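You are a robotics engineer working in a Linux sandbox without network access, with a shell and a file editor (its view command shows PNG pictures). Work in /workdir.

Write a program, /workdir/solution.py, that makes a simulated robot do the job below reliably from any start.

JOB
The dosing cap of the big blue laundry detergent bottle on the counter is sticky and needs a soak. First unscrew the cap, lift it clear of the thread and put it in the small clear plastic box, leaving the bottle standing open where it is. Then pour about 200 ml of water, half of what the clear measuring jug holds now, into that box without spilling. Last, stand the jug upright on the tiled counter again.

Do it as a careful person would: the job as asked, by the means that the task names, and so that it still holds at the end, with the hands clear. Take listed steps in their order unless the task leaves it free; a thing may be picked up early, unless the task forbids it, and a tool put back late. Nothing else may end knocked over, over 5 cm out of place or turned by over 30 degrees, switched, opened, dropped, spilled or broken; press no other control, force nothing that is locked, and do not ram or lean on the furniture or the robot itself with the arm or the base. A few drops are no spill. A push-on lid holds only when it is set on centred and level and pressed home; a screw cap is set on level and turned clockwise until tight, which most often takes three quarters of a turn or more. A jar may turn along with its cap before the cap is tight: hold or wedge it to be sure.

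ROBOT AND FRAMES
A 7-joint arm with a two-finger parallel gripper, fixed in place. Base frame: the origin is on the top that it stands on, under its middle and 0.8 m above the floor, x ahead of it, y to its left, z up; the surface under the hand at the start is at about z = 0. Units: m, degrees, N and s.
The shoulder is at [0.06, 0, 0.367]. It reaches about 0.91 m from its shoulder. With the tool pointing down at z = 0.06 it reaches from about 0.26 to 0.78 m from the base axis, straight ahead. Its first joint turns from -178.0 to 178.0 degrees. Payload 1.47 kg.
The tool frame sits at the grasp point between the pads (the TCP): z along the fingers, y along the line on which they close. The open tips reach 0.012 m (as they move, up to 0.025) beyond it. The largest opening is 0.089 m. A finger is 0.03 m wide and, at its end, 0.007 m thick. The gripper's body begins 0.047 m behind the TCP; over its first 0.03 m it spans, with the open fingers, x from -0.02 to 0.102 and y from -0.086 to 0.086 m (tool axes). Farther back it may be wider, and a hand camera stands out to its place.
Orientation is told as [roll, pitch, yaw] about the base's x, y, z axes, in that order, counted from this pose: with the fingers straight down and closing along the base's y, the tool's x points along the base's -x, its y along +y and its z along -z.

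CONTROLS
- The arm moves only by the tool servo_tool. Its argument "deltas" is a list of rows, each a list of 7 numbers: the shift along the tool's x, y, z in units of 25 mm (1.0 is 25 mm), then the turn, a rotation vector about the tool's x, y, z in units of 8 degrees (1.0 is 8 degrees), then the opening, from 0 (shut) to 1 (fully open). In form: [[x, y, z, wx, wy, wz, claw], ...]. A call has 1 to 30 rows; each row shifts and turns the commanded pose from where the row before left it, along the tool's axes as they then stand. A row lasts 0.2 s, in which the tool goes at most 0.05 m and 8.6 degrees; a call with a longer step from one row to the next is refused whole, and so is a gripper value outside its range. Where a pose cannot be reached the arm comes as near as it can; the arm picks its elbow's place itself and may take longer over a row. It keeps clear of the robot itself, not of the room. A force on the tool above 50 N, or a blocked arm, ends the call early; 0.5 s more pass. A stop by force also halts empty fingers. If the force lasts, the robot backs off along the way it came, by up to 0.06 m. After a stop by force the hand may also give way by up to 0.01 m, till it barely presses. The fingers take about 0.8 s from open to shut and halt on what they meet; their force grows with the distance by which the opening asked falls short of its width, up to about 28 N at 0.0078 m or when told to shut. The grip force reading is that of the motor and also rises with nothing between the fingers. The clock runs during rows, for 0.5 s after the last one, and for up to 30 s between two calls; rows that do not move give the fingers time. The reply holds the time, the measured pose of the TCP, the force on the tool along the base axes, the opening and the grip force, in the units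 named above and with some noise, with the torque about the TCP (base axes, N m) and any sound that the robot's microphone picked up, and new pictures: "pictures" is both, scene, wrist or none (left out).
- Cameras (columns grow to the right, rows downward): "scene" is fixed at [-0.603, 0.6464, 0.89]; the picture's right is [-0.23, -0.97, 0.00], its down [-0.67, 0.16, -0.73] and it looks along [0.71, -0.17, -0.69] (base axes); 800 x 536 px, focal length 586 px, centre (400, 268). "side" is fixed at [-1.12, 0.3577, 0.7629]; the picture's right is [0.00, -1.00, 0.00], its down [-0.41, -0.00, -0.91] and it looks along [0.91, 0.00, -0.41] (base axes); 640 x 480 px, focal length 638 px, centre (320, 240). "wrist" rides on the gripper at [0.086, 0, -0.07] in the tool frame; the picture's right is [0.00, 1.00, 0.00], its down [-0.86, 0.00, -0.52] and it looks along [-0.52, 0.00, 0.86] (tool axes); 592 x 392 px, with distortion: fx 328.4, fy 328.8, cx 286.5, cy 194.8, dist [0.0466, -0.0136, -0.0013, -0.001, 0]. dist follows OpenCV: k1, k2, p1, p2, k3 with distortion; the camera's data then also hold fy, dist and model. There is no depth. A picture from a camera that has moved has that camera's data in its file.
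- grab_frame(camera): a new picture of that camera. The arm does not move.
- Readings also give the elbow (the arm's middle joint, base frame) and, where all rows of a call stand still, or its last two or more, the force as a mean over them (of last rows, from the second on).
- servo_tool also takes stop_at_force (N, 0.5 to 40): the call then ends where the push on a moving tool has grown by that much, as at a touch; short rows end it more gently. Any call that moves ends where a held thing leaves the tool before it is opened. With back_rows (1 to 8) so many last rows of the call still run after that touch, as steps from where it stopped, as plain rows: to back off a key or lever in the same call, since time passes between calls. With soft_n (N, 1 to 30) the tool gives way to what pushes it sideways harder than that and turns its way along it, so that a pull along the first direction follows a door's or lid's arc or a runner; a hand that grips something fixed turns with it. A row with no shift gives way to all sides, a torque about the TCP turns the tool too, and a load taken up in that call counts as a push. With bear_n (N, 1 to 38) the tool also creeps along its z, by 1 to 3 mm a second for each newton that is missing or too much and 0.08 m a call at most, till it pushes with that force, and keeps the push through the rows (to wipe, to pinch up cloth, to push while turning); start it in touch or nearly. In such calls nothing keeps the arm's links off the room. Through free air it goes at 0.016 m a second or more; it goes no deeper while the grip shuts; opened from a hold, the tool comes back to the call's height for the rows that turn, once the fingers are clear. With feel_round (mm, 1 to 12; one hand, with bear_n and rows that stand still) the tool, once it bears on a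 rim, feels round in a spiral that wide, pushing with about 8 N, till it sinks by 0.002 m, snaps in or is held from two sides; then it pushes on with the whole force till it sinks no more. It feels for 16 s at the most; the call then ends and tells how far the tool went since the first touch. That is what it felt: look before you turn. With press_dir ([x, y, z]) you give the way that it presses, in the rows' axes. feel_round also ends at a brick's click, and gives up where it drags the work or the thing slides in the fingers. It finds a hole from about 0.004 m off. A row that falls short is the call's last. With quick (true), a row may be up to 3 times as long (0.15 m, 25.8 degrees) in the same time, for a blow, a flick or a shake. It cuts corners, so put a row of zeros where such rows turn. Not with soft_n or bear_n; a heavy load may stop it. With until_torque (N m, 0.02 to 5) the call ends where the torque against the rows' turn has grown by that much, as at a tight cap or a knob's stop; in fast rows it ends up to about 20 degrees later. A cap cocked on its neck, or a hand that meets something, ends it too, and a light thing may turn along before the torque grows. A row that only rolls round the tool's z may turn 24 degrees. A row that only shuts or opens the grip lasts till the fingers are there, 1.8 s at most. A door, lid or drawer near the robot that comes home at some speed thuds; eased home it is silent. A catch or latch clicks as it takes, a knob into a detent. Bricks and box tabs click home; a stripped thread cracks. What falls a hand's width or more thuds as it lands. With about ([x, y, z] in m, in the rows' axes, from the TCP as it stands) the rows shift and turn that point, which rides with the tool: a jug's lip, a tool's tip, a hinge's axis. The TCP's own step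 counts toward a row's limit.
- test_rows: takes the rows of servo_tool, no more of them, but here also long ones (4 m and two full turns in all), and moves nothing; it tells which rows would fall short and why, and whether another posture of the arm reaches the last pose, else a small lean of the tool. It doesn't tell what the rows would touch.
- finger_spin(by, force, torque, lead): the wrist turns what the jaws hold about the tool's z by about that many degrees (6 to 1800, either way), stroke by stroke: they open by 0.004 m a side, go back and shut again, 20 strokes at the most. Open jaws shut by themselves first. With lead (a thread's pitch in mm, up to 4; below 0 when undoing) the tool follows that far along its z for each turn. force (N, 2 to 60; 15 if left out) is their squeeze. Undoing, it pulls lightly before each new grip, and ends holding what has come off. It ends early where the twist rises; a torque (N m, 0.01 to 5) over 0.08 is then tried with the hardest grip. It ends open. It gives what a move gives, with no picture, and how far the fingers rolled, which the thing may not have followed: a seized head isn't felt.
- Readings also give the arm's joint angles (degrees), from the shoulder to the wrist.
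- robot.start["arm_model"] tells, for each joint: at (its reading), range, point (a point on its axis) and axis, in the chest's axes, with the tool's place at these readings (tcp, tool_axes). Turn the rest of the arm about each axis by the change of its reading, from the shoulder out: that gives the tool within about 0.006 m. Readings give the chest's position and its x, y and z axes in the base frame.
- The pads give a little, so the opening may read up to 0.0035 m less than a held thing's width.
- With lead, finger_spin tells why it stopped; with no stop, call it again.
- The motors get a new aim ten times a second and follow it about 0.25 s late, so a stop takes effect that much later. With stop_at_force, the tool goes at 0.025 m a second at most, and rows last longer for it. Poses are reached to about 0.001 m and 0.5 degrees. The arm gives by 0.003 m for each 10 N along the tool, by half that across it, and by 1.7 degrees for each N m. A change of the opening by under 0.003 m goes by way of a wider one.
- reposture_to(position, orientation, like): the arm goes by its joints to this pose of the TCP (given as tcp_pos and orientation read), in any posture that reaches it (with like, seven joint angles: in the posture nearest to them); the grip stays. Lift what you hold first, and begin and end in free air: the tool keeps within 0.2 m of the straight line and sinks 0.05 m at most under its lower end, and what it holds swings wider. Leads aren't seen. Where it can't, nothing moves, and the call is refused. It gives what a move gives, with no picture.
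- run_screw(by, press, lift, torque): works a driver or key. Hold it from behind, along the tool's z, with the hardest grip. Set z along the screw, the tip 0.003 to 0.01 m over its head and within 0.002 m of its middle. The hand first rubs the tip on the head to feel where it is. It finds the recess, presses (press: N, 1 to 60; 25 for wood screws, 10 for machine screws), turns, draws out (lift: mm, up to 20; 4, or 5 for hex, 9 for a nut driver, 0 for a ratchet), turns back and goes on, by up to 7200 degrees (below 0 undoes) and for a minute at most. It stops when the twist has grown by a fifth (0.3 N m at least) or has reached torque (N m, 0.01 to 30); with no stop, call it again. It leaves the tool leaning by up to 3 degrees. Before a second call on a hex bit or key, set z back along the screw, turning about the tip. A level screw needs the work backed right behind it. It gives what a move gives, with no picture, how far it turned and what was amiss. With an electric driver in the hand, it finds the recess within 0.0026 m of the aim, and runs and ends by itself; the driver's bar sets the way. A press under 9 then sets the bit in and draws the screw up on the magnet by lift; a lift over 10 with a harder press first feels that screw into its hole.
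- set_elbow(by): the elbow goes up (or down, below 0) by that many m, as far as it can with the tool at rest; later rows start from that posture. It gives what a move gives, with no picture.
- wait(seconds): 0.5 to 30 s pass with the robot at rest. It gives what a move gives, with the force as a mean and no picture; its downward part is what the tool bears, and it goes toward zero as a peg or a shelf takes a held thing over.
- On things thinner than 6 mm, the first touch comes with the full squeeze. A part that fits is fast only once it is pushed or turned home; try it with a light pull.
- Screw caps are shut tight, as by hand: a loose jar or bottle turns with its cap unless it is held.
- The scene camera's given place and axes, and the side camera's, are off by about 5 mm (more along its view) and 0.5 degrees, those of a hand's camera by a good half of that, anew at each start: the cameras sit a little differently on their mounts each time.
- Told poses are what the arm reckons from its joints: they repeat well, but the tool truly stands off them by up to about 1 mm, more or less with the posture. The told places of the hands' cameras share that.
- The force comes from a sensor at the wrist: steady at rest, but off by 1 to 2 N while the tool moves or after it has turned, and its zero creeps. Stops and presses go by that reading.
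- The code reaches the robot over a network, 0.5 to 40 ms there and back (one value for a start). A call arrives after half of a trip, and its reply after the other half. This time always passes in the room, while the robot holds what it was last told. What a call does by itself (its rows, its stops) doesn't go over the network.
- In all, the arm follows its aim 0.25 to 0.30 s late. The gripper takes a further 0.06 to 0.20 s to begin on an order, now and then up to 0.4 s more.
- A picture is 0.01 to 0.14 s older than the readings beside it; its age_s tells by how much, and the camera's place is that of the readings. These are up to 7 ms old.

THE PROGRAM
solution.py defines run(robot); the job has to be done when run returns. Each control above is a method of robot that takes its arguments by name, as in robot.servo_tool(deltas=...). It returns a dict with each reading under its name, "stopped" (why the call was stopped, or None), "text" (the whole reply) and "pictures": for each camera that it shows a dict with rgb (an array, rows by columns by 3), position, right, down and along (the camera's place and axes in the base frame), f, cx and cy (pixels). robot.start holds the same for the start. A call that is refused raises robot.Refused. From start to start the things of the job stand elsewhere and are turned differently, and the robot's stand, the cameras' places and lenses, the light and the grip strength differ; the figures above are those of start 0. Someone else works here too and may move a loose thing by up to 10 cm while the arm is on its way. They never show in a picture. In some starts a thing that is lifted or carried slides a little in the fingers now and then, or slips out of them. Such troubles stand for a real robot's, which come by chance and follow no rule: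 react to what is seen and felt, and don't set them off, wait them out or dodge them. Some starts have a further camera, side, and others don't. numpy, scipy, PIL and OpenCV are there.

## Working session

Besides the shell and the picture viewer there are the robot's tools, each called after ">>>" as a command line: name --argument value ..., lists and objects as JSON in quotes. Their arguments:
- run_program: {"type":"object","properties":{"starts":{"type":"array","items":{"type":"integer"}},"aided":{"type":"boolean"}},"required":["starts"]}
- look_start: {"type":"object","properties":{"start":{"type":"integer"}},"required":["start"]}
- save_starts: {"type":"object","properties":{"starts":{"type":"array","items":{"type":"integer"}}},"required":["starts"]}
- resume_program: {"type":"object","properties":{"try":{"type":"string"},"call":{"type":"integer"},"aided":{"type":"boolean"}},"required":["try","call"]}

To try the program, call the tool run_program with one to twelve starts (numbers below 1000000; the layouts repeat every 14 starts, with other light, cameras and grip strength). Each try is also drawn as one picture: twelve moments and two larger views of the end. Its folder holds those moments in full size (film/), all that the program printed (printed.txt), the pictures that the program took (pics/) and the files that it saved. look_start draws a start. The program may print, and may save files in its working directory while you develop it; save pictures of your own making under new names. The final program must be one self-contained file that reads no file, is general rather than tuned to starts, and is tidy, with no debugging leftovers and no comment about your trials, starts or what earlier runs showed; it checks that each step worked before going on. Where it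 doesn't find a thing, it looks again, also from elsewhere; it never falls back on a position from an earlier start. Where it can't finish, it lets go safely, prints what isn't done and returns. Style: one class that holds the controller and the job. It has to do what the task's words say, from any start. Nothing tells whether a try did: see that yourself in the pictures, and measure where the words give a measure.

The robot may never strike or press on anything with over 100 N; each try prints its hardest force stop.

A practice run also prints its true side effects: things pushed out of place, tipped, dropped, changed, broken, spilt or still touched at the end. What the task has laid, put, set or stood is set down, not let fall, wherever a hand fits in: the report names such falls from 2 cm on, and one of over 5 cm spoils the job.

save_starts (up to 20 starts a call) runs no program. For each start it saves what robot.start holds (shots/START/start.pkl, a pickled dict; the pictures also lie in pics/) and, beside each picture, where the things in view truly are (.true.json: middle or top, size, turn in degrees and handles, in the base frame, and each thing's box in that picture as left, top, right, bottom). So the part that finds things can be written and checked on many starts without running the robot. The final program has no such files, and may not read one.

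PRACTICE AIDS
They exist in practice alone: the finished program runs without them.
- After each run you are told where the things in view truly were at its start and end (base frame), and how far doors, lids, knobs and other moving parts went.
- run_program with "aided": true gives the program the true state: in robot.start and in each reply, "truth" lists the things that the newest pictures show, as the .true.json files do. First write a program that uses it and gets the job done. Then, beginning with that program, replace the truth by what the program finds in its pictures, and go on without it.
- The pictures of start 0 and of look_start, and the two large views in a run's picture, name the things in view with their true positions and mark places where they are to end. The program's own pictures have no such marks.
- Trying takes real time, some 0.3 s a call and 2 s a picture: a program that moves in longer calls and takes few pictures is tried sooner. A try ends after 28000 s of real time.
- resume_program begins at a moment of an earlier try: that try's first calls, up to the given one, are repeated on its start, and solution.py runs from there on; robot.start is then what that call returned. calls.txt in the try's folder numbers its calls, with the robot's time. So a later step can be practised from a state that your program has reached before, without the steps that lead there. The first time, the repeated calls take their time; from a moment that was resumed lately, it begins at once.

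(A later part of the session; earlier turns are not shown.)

View /workdir/pics/sc0.png

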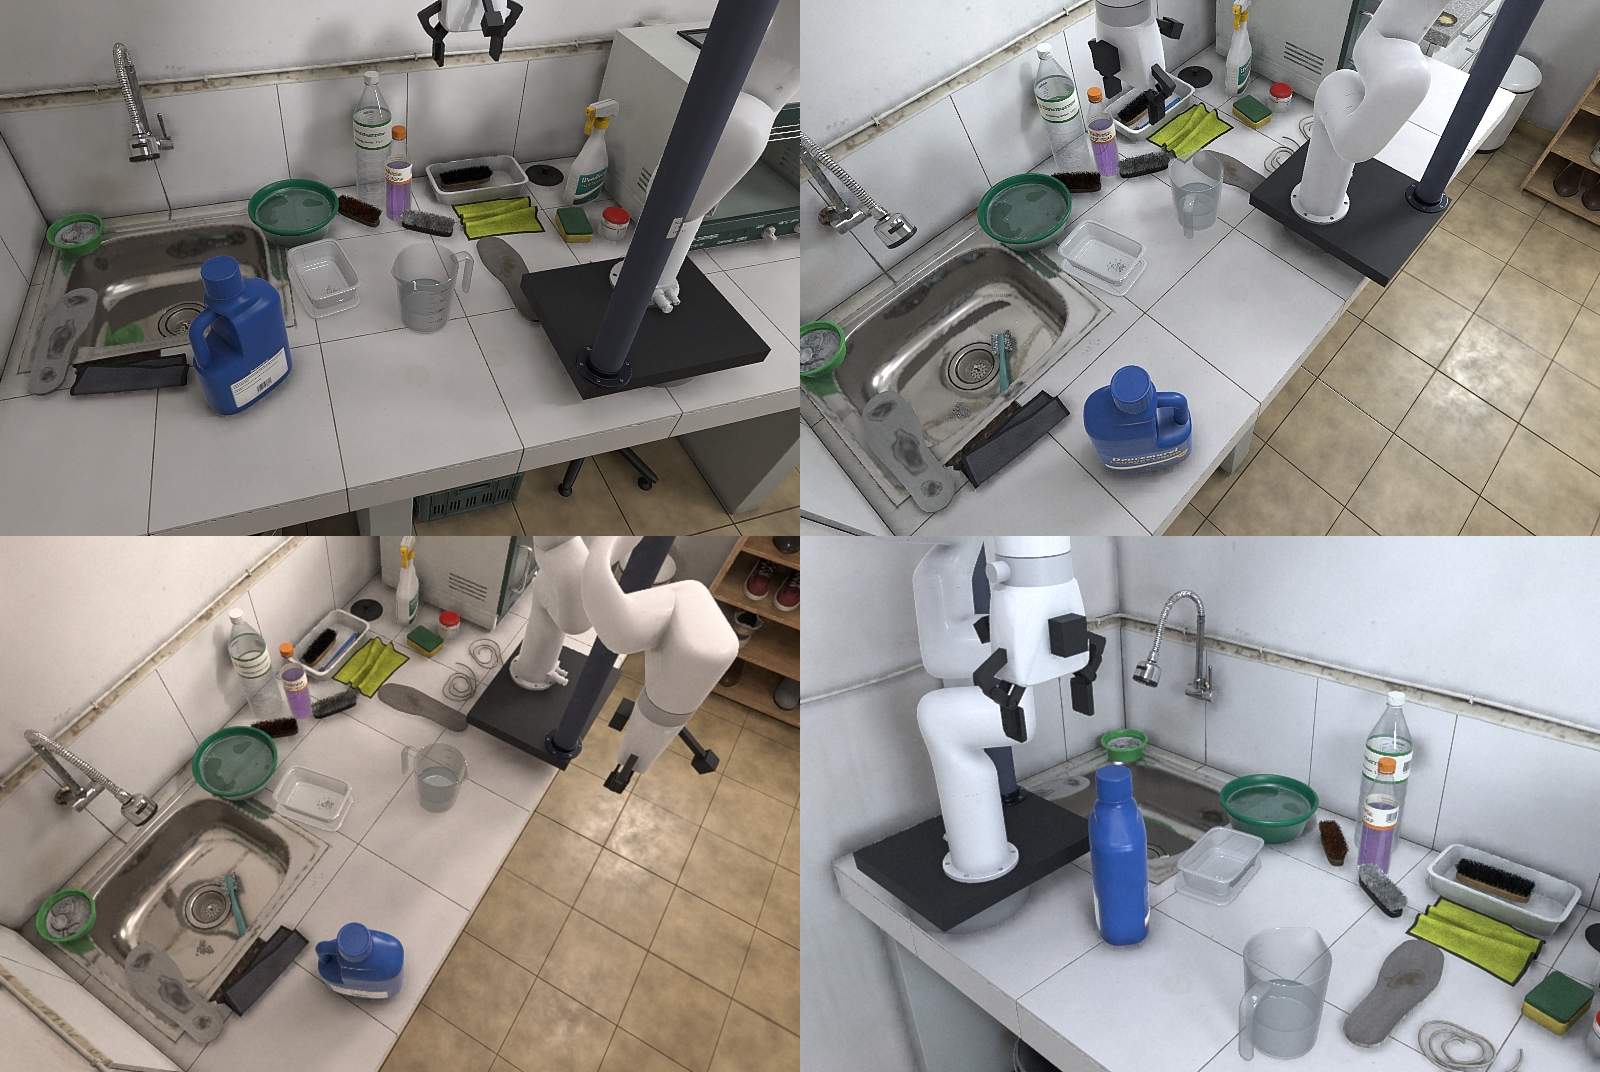

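View /workdir/pics/sc1.png

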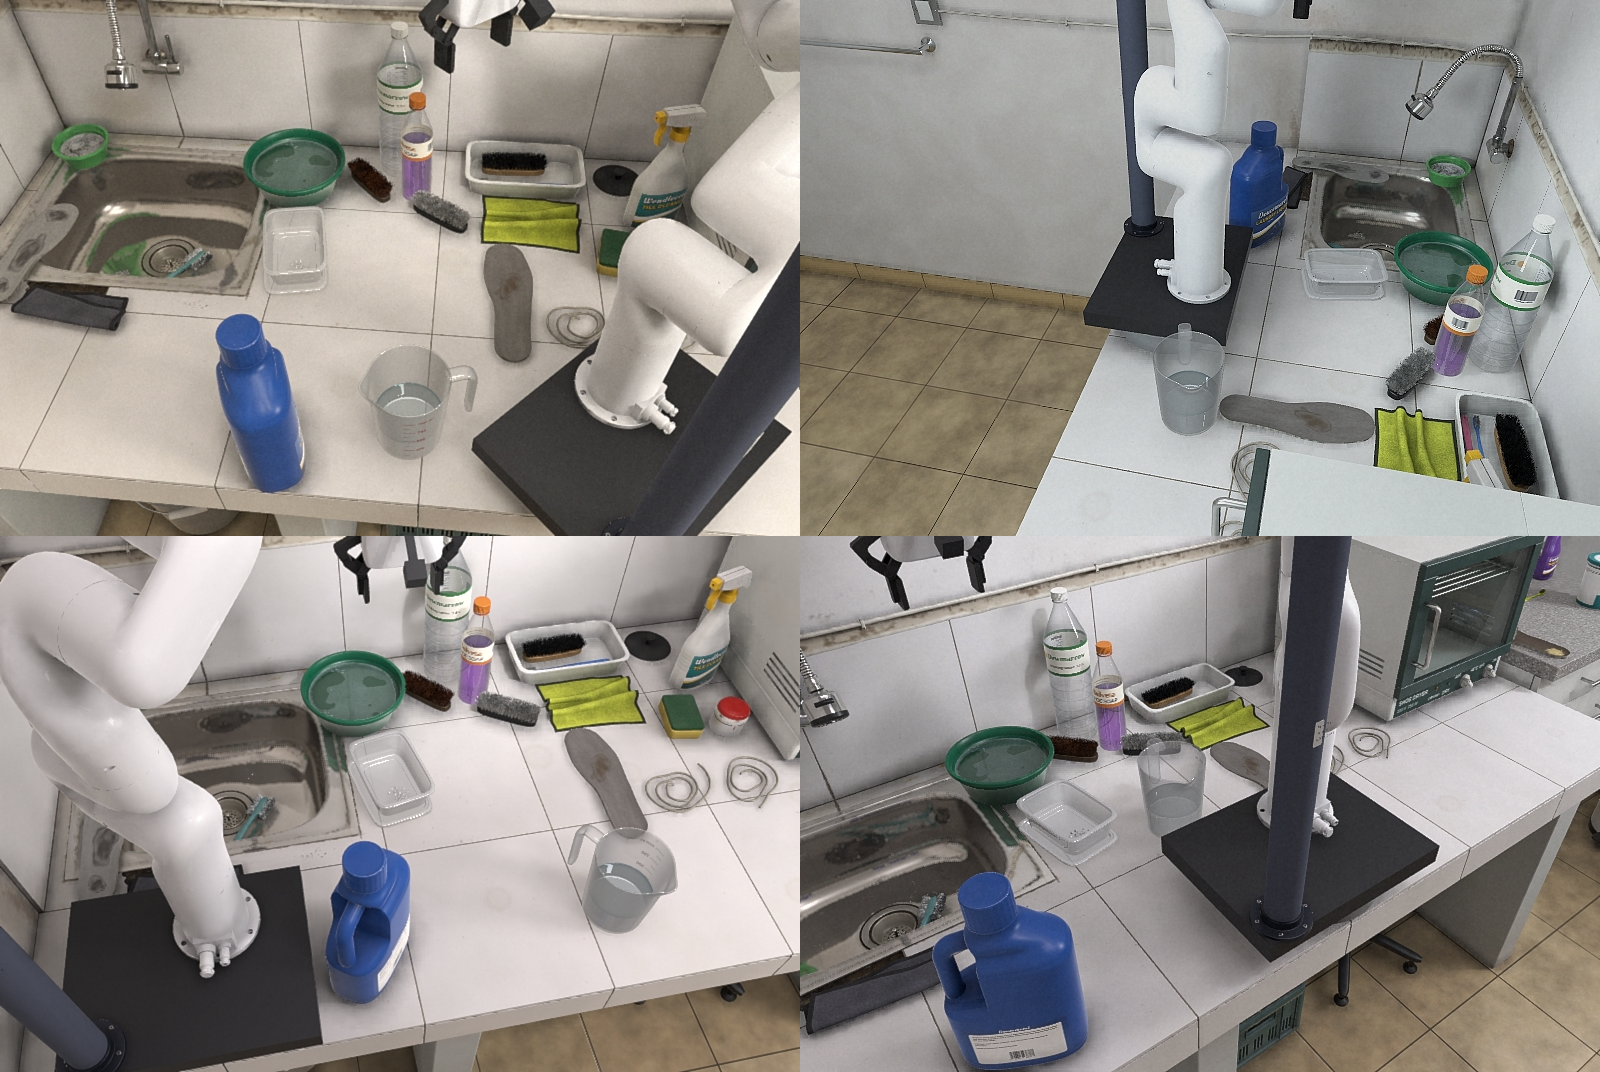

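View /workdir/pics/sc2.png

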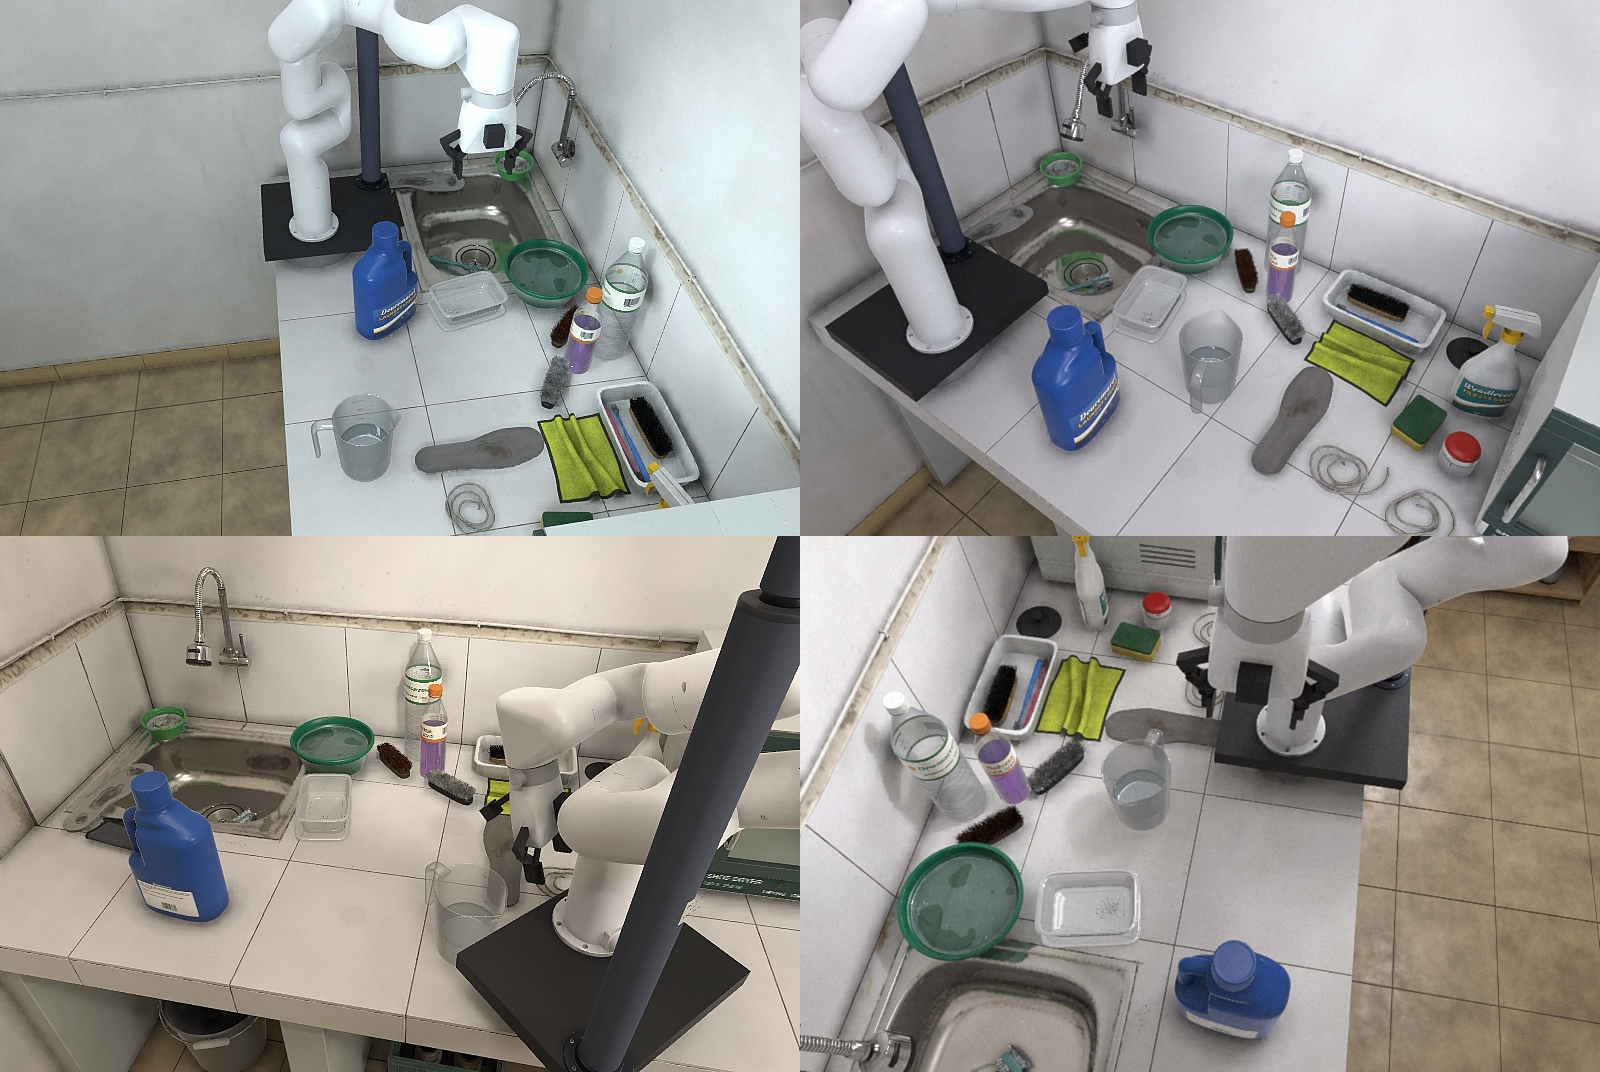

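View /workdir/pics/sc3.png

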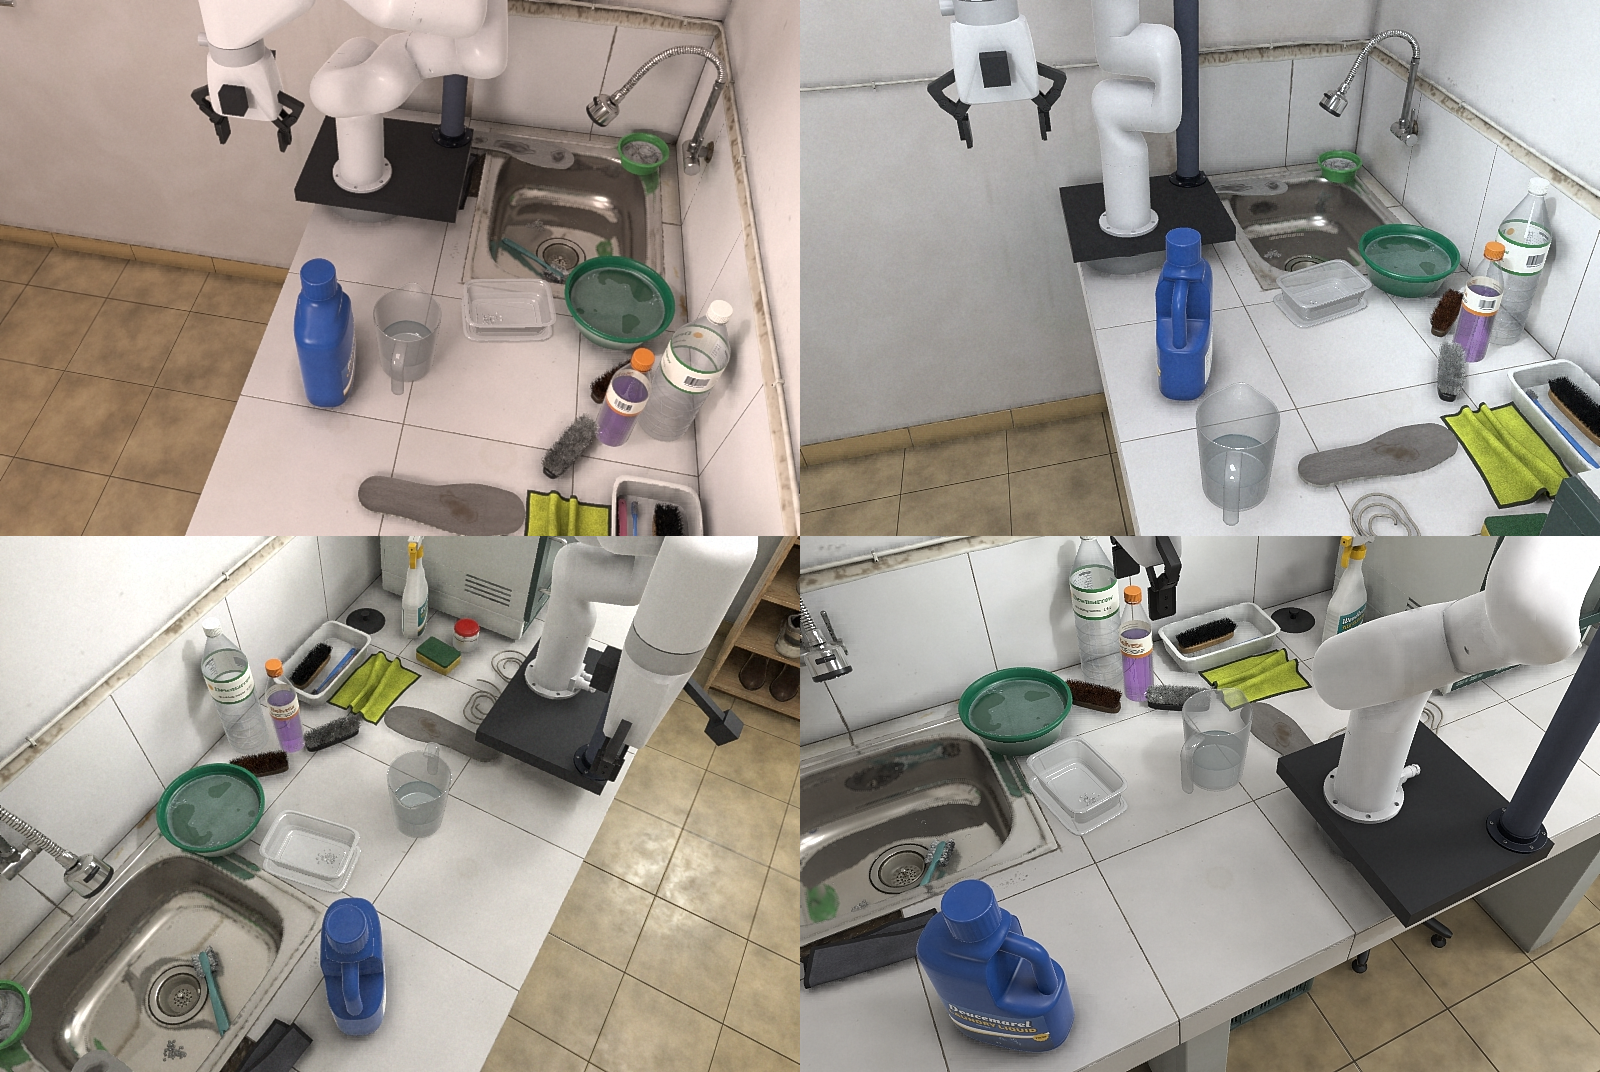

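```bash
mkdir -p /workdir/dev && cd /workdir && cat > dev/base.py <<'EOF'
import numpy as np, cv2, pickle, os, time
from scipy.spatial.transform import Rotation as Rot
DOWN = np.diag([-1.0, 1.0, -1.0])
def rz(d): return Rot.from_euler('z', d, degrees=True).as_matrix()
def ry(d): return Rot.from_euler('y', d, degrees=True).as_matrix()
def rx(d): return Rot.from_euler('x', d, degrees=True).as_matrix()
def wrap(a): return (a+180)%360-180
class B:
    def __init__(s, robot):
        s.robot=robot; s.r=robot.start; s.T={}; s.claw=1.0 if s.r['opening']>0.08 else 0.0; s.take(s.r); s.n=0
    def take(s, r):
        if 'tcp_pos' in r:
            s.r=r; s.p=np.array(r['tcp_pos']); s.R=Rot.from_euler('xyz', r['orientation'], degrees=True).as_matrix()@DOWN
        for t in r.get('truth',[]) if not isinstance(r.get('truth'),dict) else r['truth']['things']:
            s.T[t['name']]=t
        return r
    def show(s, tag=''):
        r=s.r
        print(tag, 't',r['time'],'p',r['tcp_pos'],'o',r['orientation'],'F',r['wrist_force'],'M',r['moment'],'op',r['opening'],r['finger_force'],'q',r['joint angles'],'stop',r['stopped'])
    def rows(s, p0,R0,p,R,v=0.04,w=8.0,claw=None):
        claw=s.claw if claw is None else claw
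        rv=Rot.from_matrix(R0.T@R).as_rotvec()
        n=max(1,int(np.ceil(max(np.linalg.norm(p-p0)/v,np.degrees(np.linalg.norm(rv))/w))))
        out=[];Rc=R0
        for i in range(n):
            out.append([*map(float,Rc.T@(p-p0)/n/0.025),*map(float,np.degrees(rv)/n/8),float(claw)])
            Rc=Rc@Rot.from_rotvec(rv/n).as_matrix()
        return out
    def move(s,p=None,R=None,v=0.04,w=8.0,**kw):
        p=s.p if p is None else np.array(p,float); R=s.R if R is None else R
        rows=s.rows(s.p,s.R,p,R,v,w)
        for i in range(0,len(rows),30):
            s.take(s.robot.servo_tool(deltas=rows[i:i+30],**kw))
            if s.r['stopped']: break
        return s.r
    def grip(s,c,n=1):
        s.claw=c
        return s.take(s.robot.servo_tool(deltas=[[0,0,0,0,0,0,c]]*n))
    def snap(s,cam='wrist',name=None):
        r=s.robot.grab_frame(camera=cam); s.take(r)
        if name:
            pickle.dump(dict(pic=r['pictures'][cam],T=s.T,p=s.p,R=s.R,opening=s.r['opening']),open(name+'.pkl','wb'))
        return r
EOF
cat > dev/e1.py <<'EOF'
def run(robot):
    b=B(robot)
    print(os.getcwd(), [k for k in robot.start], robot.start.get('truth'))
    jug=np.array(b.T['measuring jug']['centre']); box=np.array(b.T['clear plastic box']['centre']); cap=np.array(b.T['lid']['centre'])
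    b.move([jug[0]-0.08,jug[1],0.45],DOWN); b.show(); print(b.r['text'])
    b.move([jug[0]-0.06,jug[1],0.33],DOWN); b.show()
    r=b.snap(name='jug'); print([k for k in r], r['text'])
    b.move([box[0]-0.06,box[1],0.33],DOWN); b.show()
    b.move([box[0]-0.06,box[1],0.22],DOWN); b.show()
    b.snap(name='box')
    b.move([box[0]-0.06,box[1],0.40],DOWN); b.show()
    b.move([cap[0],cap[1],0.40],DOWN); b.show()
    b.snap(name='cap')
    b.move([cap[0],cap[1],0.33],DOWN); b.show()
    b.snap(name='cap2')
    b.move([cap[0],cap[1],0.275],DOWN); b.show()
    b.grip(0); b.show()
    b.snap(name='cap3'); b.snap('scene')
    for i in range(10):
        b.move(R=rz(4)@b.R); b.show(); b.snap('scene'); print(b.T['lid'], b.T['laundry detergent'])
    print(b.r['text'])
EOF
cat dev/base.py dev/e1.py > solution.py
```

```text
(no output)
```

>>> run_program --starts '[4]' --aided true

```text
start 4: the program ran to its end; ended at 27 s after 35 calls; force stops 0; side effects: laundry detergent/cap is still touched; picture: runs/002_start4/film.png
truly, at the start (base frame, m): laundry detergent middle [0.363, 0.414, 0.142], turned -22.0 degrees; lid middle [0.363, 0.414, 0.267], turned -22.0 degrees; clear plastic box middle [0.66, 0.169, 0.03], turned -123.0 degrees; measuring jug middle [0.24, 0.227, 0.073], turned -117.0 degrees; tiled counter top [0.382, -0.028, 0.0], turned -135.0 degrees; bottle cap middle [0.658, -0.126, 0.229], turned 175.0 degrees; bottle cap middle [0.749, -0.159, 0.319], turned -170.0 degrees
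truly, at the end (base frame, m): laundry detergent middle [0.363, 0.414, 0.142], turned 16.0 degrees; lid middle [0.363, 0.414, 0.267], turned 16.0 degrees; clear plastic box middle [0.66, 0.169, 0.03], turned -123.0 degrees; measuring jug middle [0.24, 0.227, 0.073], turned -117.0 degrees; tiled counter top [0.382, -0.028, 0.0], turned -135.0 degrees
truly, parts that move: right insole heel turns from -75 (shut) to 75 (open) degrees: 0 at the start, 0 to 0 on the way, 0 at the end; spray head turns from -25 (shut) to 30 (open) degrees: 0 at the start, 0 to 0 on the way, 0 at the end; tap gooseneck turns from -20 (shut) to 15 (open) degrees: 0 at the start, 0 to 0 on the way, 0 at the end; right insole toe turns from -75 (shut) to 75 (open) degrees: -0 at the start, -0 to -0 on the way, -0 at the end
, 0.414, 0.142], 'size': [0.165, 0.092, 0.283], 'yaw': 0.0, 'tilt': 0, 'foot_top_z': [0.0, 0.283], 'handles': [[0.431, 0.414, 0.163]]}
 t 24.2 p [0.3618, 0.4143, 0.2754] o [-0.4, -0.2, 27.6] F [-3.3, 0.6, 1.4] M [-0.33, -0.33, -0.23] op 0.0572 27.3 q [71.7, 11.6, -18.7, 112.1, 3.9, 56.9, -156.4] stop None
{'name': 'lid', 'centre': [0.362, 0.414, 0.267], 'size': [0.058, 0.058, 0.04], 'yaw': 5.0, 'tilt': 0, 'foot_top_z': [0.246, 0.287]} {'name': 'laundry detergent', 'centre': [0.362, 0.414, 0.142], 'size': [0.165, 0.092, 0.283], 'yaw': 5.0, 'tilt': 0, 'foot_top_z': [0.0, 0.283], 'handles': [[0.429, 0.42, 0.163]]}
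 t 25.0 p [0.3633, 0.4128, 0.2753] o [-0.5, -0.2, 31.5] F [-4.3, -2.8, 2.7] M [-0.34, -0.37, -0.27] op 0.0572 27.1 q [71.1, 11.5, -18.3, 112.2, 3.7, 56.8, -160.3] stop None
{'name': 'lid', 'centre': [0.364, 0.413, 0.267], 'size': [0.058, 0.058, 0.04], 'yaw': 9.0, 'tilt': 0, 'foot_top_z': [0.246, 0.287]} {'name': 'laundry detergent', 'centre': [0.364, 0.413, 0.142], 'size': [0.165, 0.092, 0.283], 'yaw': 8.0, 'tilt': 0, 'foot_top_z': [0.0, 0.283], 'handles': [[0.43, 0.422, 0.163]]}
 t 25.9 p [0.3636, 0.4133, 0.2753] o [-0.6, -0.4, 35.4] F [-2.7, -1.8, 1.0] M [-0.3, -0.45, -0.26] op 0.0572 27.2 q [70.7, 11.5, -17.8, 112.2, 3.4, 56.7, -164.0] stop None
{'name': 'lid', 'centre': [0.364, 0.413, 0.267], 'size': [0.058, 0.058, 0.04], 'yaw': 12.0, 'tilt': 0, 'foot_top_z': [0.246, 0.287]} {'name': 'laundry detergent', 'centre': [0.364, 0.413, 0.142], 'size': [0.165, 0.092, 0.283], 'yaw': 12.0, 'tilt': 0, 'foot_top_z': [0.0, 0.283], 'handles': [[0.429, 0.427, 0.163]]}
 t 26.7 p [0.3628, 0.4143, 0.2752] o [-0.6, -0.5, 39.7] F [-3.3, -1.2, 2.9] M [-0.33, -0.46, -0.37] op 0.0572 27.3 q [70.3, 11.4, -17.1, 112.4, 3.2, 56.4, -168.1] stop None
{'name': 'lid', 'centre': [0.363, 0.414, 0.267], 'size': [0.058, 0.058, 0.04], 'yaw': 16.0, 'tilt': 0, 'foot_top_z': [0.246, 0.287]} {'name': 'laundry detergent', 'centre': [0.363, 0.414, 0.142], 'size': [0.165, 0.092, 0.283], 'yaw': 16.0, 'tilt': 0, 'foot_top_z': [0.0, 0.283], 'handles': [[0.427, 0.433, 0.163]]}
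time: 26.7
tcp_pos: [0.3628, 0.4143, 0.2752]
orientation: [-0.6, -0.5, 39.7]
wrist_force: [-3.3, -1.2, 2.9]
moment: [-0.33, -0.46, -0.37]
opening: 0.0572
finger_force: 27.3
joint angles: [70.3, 11.4, -17.1, 112.4, 3.2, 56.4, -168.1]
elbow: [0.1109, 0.095, 0.6441]
joints allow a turn about the tool's z of: [360.0, 0.0]
chest position: [0.0001, 0.0, 0.367]
chest axes: [[1.0, 0.0, 0.0], [0.0, 1.0, 0.0], [0.0, 0.0, 1.0]]
```

```bash
cd /workdir && ls -R runs/002_start4 | head -80; cut -c1-600 runs/002_start4/printed.txt | head -70; cat runs/002_start4/calls.txt | cut -c1-200
```

```text
runs/002_start4:
box.pkl
calls.txt
cap.pkl
cap2.pkl
cap3.pkl
film
film.png
jug.pkl
pics
printed.txt
solution.py

runs/002_start4/film:
00_0s.png
01_7s.png
02_18s.png
03_19s.png
04_20s.png
05_21s.png
06_23s.png
07_23s.png
08_24s.png
09_25s.png
10_27s.png
11_27s.png

runs/002_start4/pics:
000_scene.json
000_scene.png
000_side.json
000_side.png
000_wrist.json
000_wrist.png
003_wrist.json
003_wrist.png
007_wrist.json
007_wrist.png
011_wrist.json
011_wrist.png
013_wrist.json
013_wrist.png
016_wrist.json
016_wrist.png
017_scene.json
017_scene.png
019_scene.json
019_scene.png
021_scene.json
021_scene.png
023_scene.json
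023_scene.png
025_scene.json
025_scene.png
027_scene.json
027_scene.png
029_scene.json
029_scene.png
031_scene.json
031_scene.png
033_scene.json
033_scene.png
035_scene.json
035_scene.png
037_scene.json
037_scene.png
/workdir/runs/002_start4 ['stopped', 'text', 'time', 'tcp_pos', 'orientation', 'wrist_force', 'moment', 'opening', 'finger_force', 'joint angles', 'elbow', 'chest position', 'chest axes', 'truth', 'pictures', 'arm_model'] [{'name': 'laundry detergent', 'centre': [0.363, 0.414, 0.142], 'size': [0.165, 0.092, 0.283], 'yaw': -22.0, 'tilt': 0, 'foot_top_z': [0.0, 0.283], 'handles': [[0.426, 0.389, 0.163]]}, {'name': 'lid', 'centre': [0.363, 0.414, 0.267], 'size': [0.058, 0.058, 0.04], 'yaw': -22.0, 'tilt': 0, 'foot_top_z': [0.247, 0.287]}, {'name': 'clear plastic box', 'centre': [0.66, 0.169, 0.03
 t 2.3 p [0.1599, 0.2267, 0.4489] o [0.0, -0.1, 0.0] F [0.1, 0.1, -0.2] M [-0.01, 0.01, -0.01] op 0.0888 0.0 q [87.7, -46.5, -12.8, 133.5, -9.3, 92.3, -101.4] stop None
time: 2.3
tcp_pos: [0.1599, 0.2267, 0.4489]
orientation: [0.0, -0.1, 0.0]
wrist_force: [0.1, 0.1, -0.2]
moment: [-0.01, 0.01, -0.01]
opening: 0.0888
finger_force: 0.0
joint angles: [87.7, -46.5, -12.8, 133.5, -9.3, 92.3, -101.4]
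elbow: [0.065, -0.1782, 0.6061]
joints allow a turn about the tool's z of: [260.0, -130.0]
chest position: [0.0001, 0.0, 0.367]
chest axes: [[1.0, 0.0, 0.0], [0.0, 1.0, 0.0], [0.0, 0.0, 1.0]]
 t 3.7 p [0.1803, 0.2272, 0.3305] o [0.0, 0.0, -0.1] F [-0.1, -0.1, 0.0] M [0.01, -0.01, 0.0] op 0.0888 0.1 q [85.8, -47.3, -19.2, 152.6, -14.5, 73.6, -103.2] stop None
['stopped', 'text', 'taken', 'truth', 'pictures'] taken
 t 7.4 p [0.6003, 0.1708, 0.3306] o [0.1, 0.1, 0.1] F [0.0, -0.3, 0.0] M [0.05, 0.0, -0.01] op 0.0888 0.0 q [56.1, 25.4, -47.7, 91.8, 19.6, 71.6, -175.3] stop None
 t 9.4 p [0.6002, 0.168, 0.2206] o [0.1, 0.1, 0.1] F [-0.4, -0.1, -0.2] M [0.01, -0.05, -0.01] op 0.0888 0.1 q [46.8, 28.9, -34.4, 101.8, 19.5, 55.3, -175.6] stop None
 t 11.0 p [0.5993, 0.1701, 0.3996] o [-0.2, 0.1, 0.1] F [-0.1, -0.1, -0.8] M [0.01, -0.02, 0.0] op 0.0888 0.0 q [46.8, 21.1, -37.2, 82.1, 12.6, 81.1, -170.6] stop None
 t 13.3 p [0.364, 0.4146, 0.3997] o [-0.2, -0.1, -0.1] F [-0.2, 0.0, 0.2] M [0.01, -0.03, 0.0] op 0.0888 0.1 q [71.8, 7.3, -19.3, 96.7, 2.3, 76.5, -127.8] stop None
 t 14.5 p [0.3632, 0.4136, 0.3295] o [0.0, 0.0, -0.2] F [0.1, 0.0, 0.2] M [0.02, 0.01, -0.01] op 0.0888 0.1 q [76.4, 8.8, -24.1, 106.7, 3.9, 65.2, -128.9] stop None
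 t 15.7 p [0.3635, 0.4147, 0.2755] o [0.0, -0.1, -0.1] F [0.0, -0.3, -0.3] M [0.04, 0.01, 0.0] op 0.0888 0.0 q [75.1, 12.0, -22.7, 111.9, 5.5, 57.0, -130.0] stop None
 t 17.6 p [0.3635, 0.4146, 0.2754] o [0.0, -0.1, 0.2] F [-0.4, 0.0, 0.0] M [-0.02, -0.04, 0.0] op 0.0572 27.4 q [75.0, 12.1, -22.6, 111.9, 5.4, 57.1, -130.3] stop None
 t 19.2 p [0.3635, 0.4145, 0.2754] o [-0.2, -0.1, 3.7] F [-0.8, -0.7, 2.3] M [-0.1, -0.06, -0.14] op 0.0572 28.0 q [74.6, 12.1, -22.1, 111.8, 5.2, 57.2, -133.6] stop None
{'name': 'lid', 'centre': [0.363, 0.414, 0.267], 'size': [0.058, 0.058, 0.04], 'yaw': -19.0, 'tilt': 0, 'foot_top_z': [0.246, 0.287]} {'name': 'laundry detergent', 'centre': [0.363, 0.414, 0.142], 'size': [0.165, 0.092, 0.283], 'yaw': -19.0, 'tilt': 0, 'foot_top_z': [0.0, 0.283], 'handles': [[0.427, 0.393, 0.163]]}
 t 20.1 p [0.3632, 0.4146, 0.2754] o [-0.2, -0.2, 7.5] F [-1.3, -0.3, 3.5] M [-0.28, 0.1, -0.46] op 0.0572 27.0 q [74.2, 12.0, -21.6, 111.8, 4.9, 57.1, -137.1] stop None
{'name': 'lid', 'centre': [0.363, 0.414, 0.267], 'size': [0.058, 0.058, 0.04], 'yaw': -15.0, 'tilt': 0, 'foot_top_z': [0.246, 0.287]} {'name': 'laundry detergent', 'centre': [0.363, 0.414, 0.142], 'size': [0.165, 0.092, 0.283], 'yaw': -15.0, 'tilt': 0, 'foot_top_z': [0.0, 0.283], 'handles': [[0.428, 0.397, 0.163]]}
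 t 20.9 p [0.3629, 0.414, 0.2754] o [-0.3, -0.1, 11.3] F [-2.3, -1.1, 3.8] M [-0.42, -0.17, -0.36] op 0.0572 27.4 q [73.7, 11.9, -21.0, 111.9, 4.7, 57.2, -140.9] stop None
{'name': 'lid', 'centre': [0.363, 0.414, 0.267], 'size': [0.058, 0.058, 0.04], 'yaw': -11.0, 'tilt': 0, 'foot_top_z': [0.246, 0.287]} {'name': 'laundry detergent', 'centre': [0.363, 0.414, 0.142], 'size': [0.165, 0.092, 0.283], 'yaw': -11.0, 'tilt': 0, 'foot_top_z': [0.0, 0.283], 'handles': [[0.429, 0.401, 0.163]]}
 t 21.7 p [0.3635, 0.4132, 0.2753] o [-0.3, -0.1, 15.5] F [-2.5, -2.2, 3.9] M [-0.47, -0.23, -0.37] op 0.0572 27.5 q [73.0, 11.8, -20.5, 111.9, 4.5, 57.1, -145.0] stop None
{'name': 'lid', 'centre': [0.364, 0.413, 0.267], 'size': [0.058, 0.058, 0.04], 'yaw': -7.0, 'tilt': 0, 'foot_top_z': [0.246, 0.287]} {'name': 'laundry detergent', 'centre': [0.364, 0.413, 0.142], 'size': [0.165, 0.092, 0.283], 'yaw': -7.0, 'tilt': 0, 'foot_top_z': [0.0, 0.283], 'handles': [[0.43, 0.405, 0.163]]}
 t 22.5 p [0.3625, 0.4139, 0.2753] o [-0.3, -0.1, 19.6] F [-2.2, -0.9, 3.9] M [-0.37, -0.25, -0.33] op 0.0572 27.8 q [72.6, 11.7, -19.9, 112.0, 4.3, 57.0, -148.8] stop None
{'name': 'lid', 'centre': [0.363, 0.414, 0.267], 'size': [0.058, 0.058, 0.04], 'yaw': -3.0, 'tilt': 0, 'foot_top_z': [0.246, 0.287]} {'name': 'laundry detergent', 'centre': [0.363, 0.414, 0.142], 'size': [0.165, 0.092, 0.283], 'yaw': -3.0, 'tilt': 0, 'foot_top_z': [0.0, 0.283], 'handles': [[0.43, 0.41, 0.163]]}
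 t 23.4 p [0.3634, 0.4139, 0.2752] o [-0.4, -0.2, 23.2] F [-1.9, -1.4, 1.9] M [-0.37, -0.31, -0.35] op 0.0572 27.5 q [72.1, 11.8, -19.4, 111.9, 4.1, 57.1, -152.4] stop None
{'name': 'lid', 'centre': [0.364, 0.414, 0.267], 'size': [0.058, 0.058, 0.04], 'yaw': 0.0, 'tilt': 0, 'foot_top_z': [0.246, 0.287]} {'name': 'laundry detergent', 'centre': [0.364, 0.414, 0.142], 'size': [0.165, 0.092, 0.283], 'yaw': 0.0, 'tilt': 0, 'foot_top_z': [0.0, 0.283], 'handles': [[0.431, 0.414, 0.163]]}
 t 24.2 p [0.3618, 0.4143, 0.2754] o [-0.4, -0.2, 27.6] F [-3.3, 0.6, 1.4] M [-0.33, -0.33, -0.23] op 0.0572 27.3 q [71.7, 11.6, -18.7, 112.1, 3.9, 56.9, -156.4] stop None
{'name': 'lid', 'centre': [0.362, 0.414, 0.267], 'size': [0.058, 0.058, 0.04], 'yaw': 5.0, 'tilt': 0, 'foot_top_z': [0.246, 0.287]} {'name': 'laundry detergent', 'centre': [0.362, 0.414, 0.142], 'size': [0.165, 0.092, 0.283], 'yaw': 5.0, 'tilt': 0, 'foot_top_z': [0.0, 0.283], 'handles': [[0.429, 0.42, 0.163]]}
 t 25.0 p [0.3633, 0.4128, 0.2753] o [-0.5, -0.2, 31.5] F [-4.3, -2.8, 2.7] M [-0.34, -0.37, -0.27] op 0.0572 27.1 q [71.1, 11.5, -18.3, 112.2, 3.7, 56.8, -160.3] stop None
{'name': 'lid', 'centre': [0.364, 0.413, 0.267], 'size': [0.058, 0.058, 0.04], 'yaw': 9.0, 'tilt': 0, 'foot_top_z': [0.246, 0.287]} {'name': 'laundry detergent', 'centre': [0.364, 0.413, 0.142], 'size': [0.165, 0.092, 0.283], 'yaw': 8.0, 'tilt': 0, 'foot_top_z': [0.0, 0.283], 'handles': [[0.43, 0.422, 0.163]]}
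 t 25.9 p [0.3636, 0.4133, 0.2753] o [-0.6, -0.4, 35.4] F [-2.7, -1.8, 1.0] M [-0.3, -0.45, -0.26] op 0.0572 27.2 q [70.7, 11.5, -17.8, 112.2, 3.4, 56.7, -164.0] stop None
{'name': 'lid', 'centre': [0.364, 0.413, 0.267], 'size': [0.058, 0.058, 0.04], 'yaw': 12.0, 'tilt': 0, 'foot_top_z': [0.246, 0.287]} {'name': 'laundry detergent', 'centre': [0.364, 0.413, 0.142], 'size': [0.165, 0.092, 0.283], 'yaw': 12.0, 'tilt': 0, 'foot_top_z': [0.0, 0.283], 'handles': [[0.429, 0.427, 0.163]]}
 t 26.7 p [0.3628, 0.4143, 0.2752] o [-0.6, -0.5, 39.7] F [-3.3, -1.2, 2.9] M [-0.33, -0.46, -0.37] op 0.0572 27.3 q [70.3, 11.4, -17.1, 112.4, 3.2, 56.4, -168.1] stop None
{'name': 'lid', 'centre': [0.363, 0.414, 0.267], 'size': [0.058, 0.058, 0.04], 'yaw': 16.0, 'tilt': 0, 'foot_top_z': [0.246, 0.287]} {'name': 'laundry detergent', 'centre': [0.363, 0.414, 0.142], 'size': [0.165, 0.092, 0.283], 'yaw': 16.0, 'tilt': 0, 'foot_top_z': [0.0, 0.283], 'handles': [[0.427, 0.433, 0.163]]}
time: 26.7
tcp_pos: [0.3628, 0.4143, 0.2752]
orientation: [-0.6, -0.5, 39.7]
wrist_force: [-3.3, -1.2, 2.9]
moment: [-0.33, -0.46, -0.37]
opening: 0.0572
finger_force: 27.3
joint angles: [70.3, 11.4, -17.1, 112.4, 3.2, 56.4, -168.1]
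elbow: [0.1109, 0.095, 0.6441]
joints allow a turn about the tool's z of: [360.0, 0.0]
chest position: [0.0001, 0.0, 0.367]
chest axes: [[1.0, 0.0, 0.0], [0.0, 1.0, 0.0], [0.0, 0.0, 1.0]]
1 2.3 s servo_tool
2 3.7 s servo_tool
3 3.8 s grab_frame
4 7.4 s servo_tool
5 9.4 s servo_tool
6 9.4 s grab_frame
7 11.0 s servo_tool
8 13.3 s servo_tool
9 13.4 s grab_frame
10 14.5 s servo_tool
11 14.5 s grab_frame
12 15.7 s servo_tool
13 17.6 s servo_tool
14 17.6 s grab_frame
15 17.7 s grab_frame
16 19.2 s servo_tool
17 19.2 s grab_frame
18 20.1 s servo_tool
19 20.1 s grab_frame
20 20.9 s servo_tool
21 20.9 s grab_frame
22 21.7 s servo_tool
23 21.7 s grab_frame
24 22.5 s servo_tool
25 22.6 s grab_frame
26 23.4 s servo_tool
27 23.4 s grab_frame
28 24.2 s servo_tool
29 24.2 s grab_frame
30 25.0 s servo_tool
31 25.1 s grab_frame
32 25.9 s servo_tool
33 25.9 s grab_frame
34 26.7 s servo_tool
35 26.7 s grab_frame
```

View /workdir/runs/002_start4/film.png

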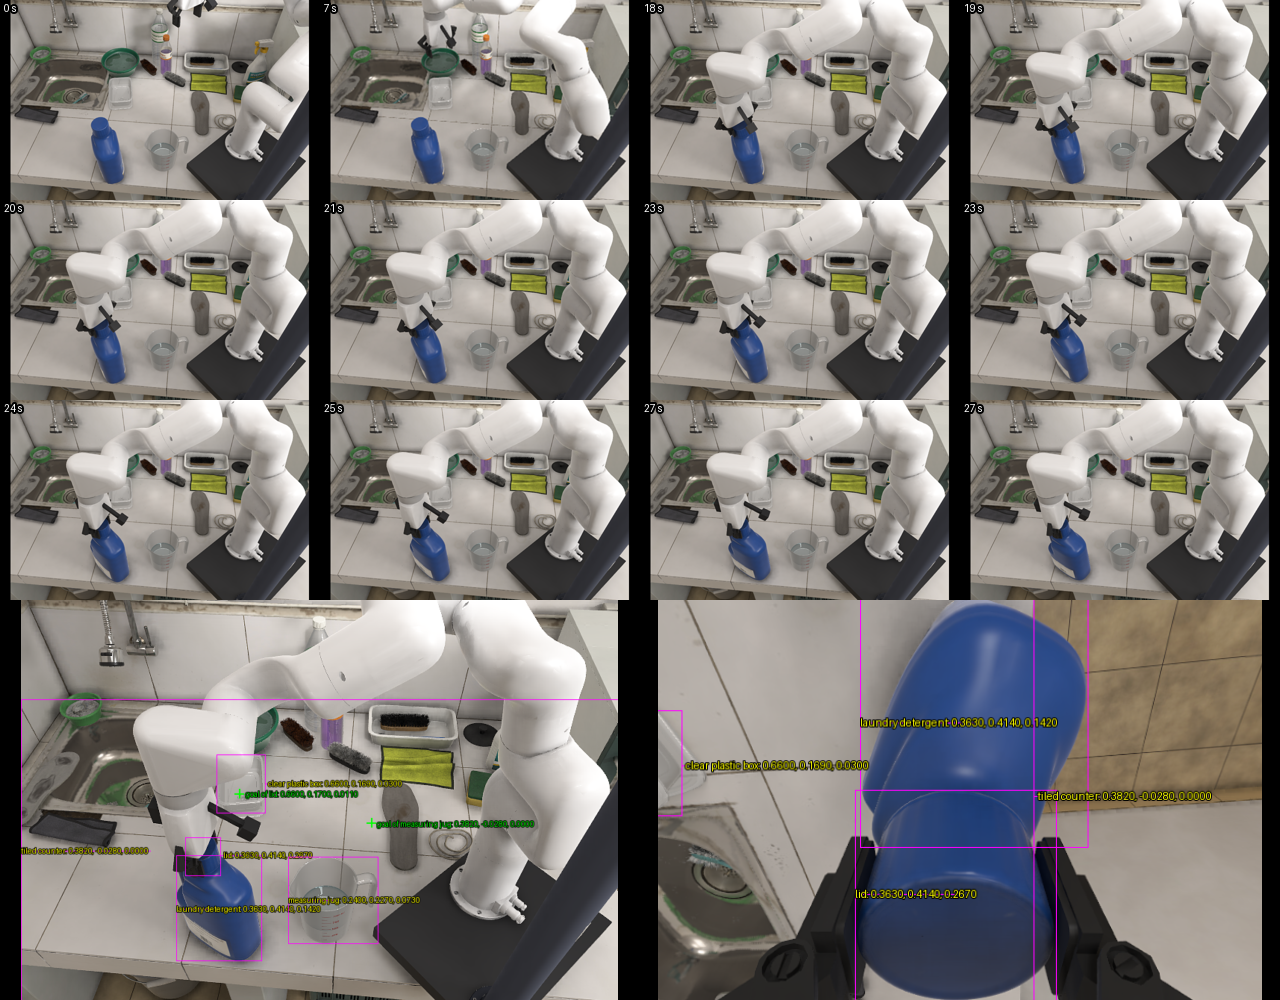

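```bash
cd /workdir && cat > dev/mont.py <<'EOF'
import sys,cv2,numpy as np
def mont(ims,cols,scale=1.0):
    h=max(i.shape[0] for i in ims);w=max(i.shape[1] for i in ims)
    rows=(len(ims)+cols-1)//cols
    out=np.zeros((rows*h,cols*w,3),np.uint8)
    for k,i in enumerate(ims):
        if i.ndim==2:i=cv2.cvtColor(i,cv2.COLOR_GRAY2BGR)
        out[k//cols*h:k//cols*h+i.shape[0],k%cols*w:k%cols*w+i.shape[1]]=i
    return cv2.resize(out,None,fx=scale,fy=scale,interpolation=cv2.INTER_AREA if scale<1 else cv2.INTER_CUBIC)
if __name__=='__main__':
    cv2.imwrite(sys.argv[1],mont([cv2.imread(f) for f in sys.argv[4:]],int(sys.argv[2]),float(sys.argv[3])))
EOF
python3 dev/mont.py pics/m1.png 2 1.2 runs/002_start4/pics/{003,007,011,013}_wrist.png
cat > dev/e2.py <<'EOF'
def run(robot):
    b=B(robot); b.claw=0
    def tr():
        b.snap('wrist'); l=b.T['lid'];d=b.T['laundry detergent'];print('   lid',l['centre'],l['yaw'],'bot',d['centre'],d['yaw'],d['tilt'])
    b.show()
    b.take(robot.servo_tool(deltas=[[0,0,0,0,0,0,0]]*10,bear_n=25)); b.show(); tr()
    for i in range(8):
        b.take(robot.servo_tool(deltas=[[0,0,0,0,0,-0.25,0]]*2,bear_n=25)); b.show(); tr()
    print(b.r['text'])
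EOF
cat dev/base.py dev/e2.py > solution.py
```

```text
(no output)
```

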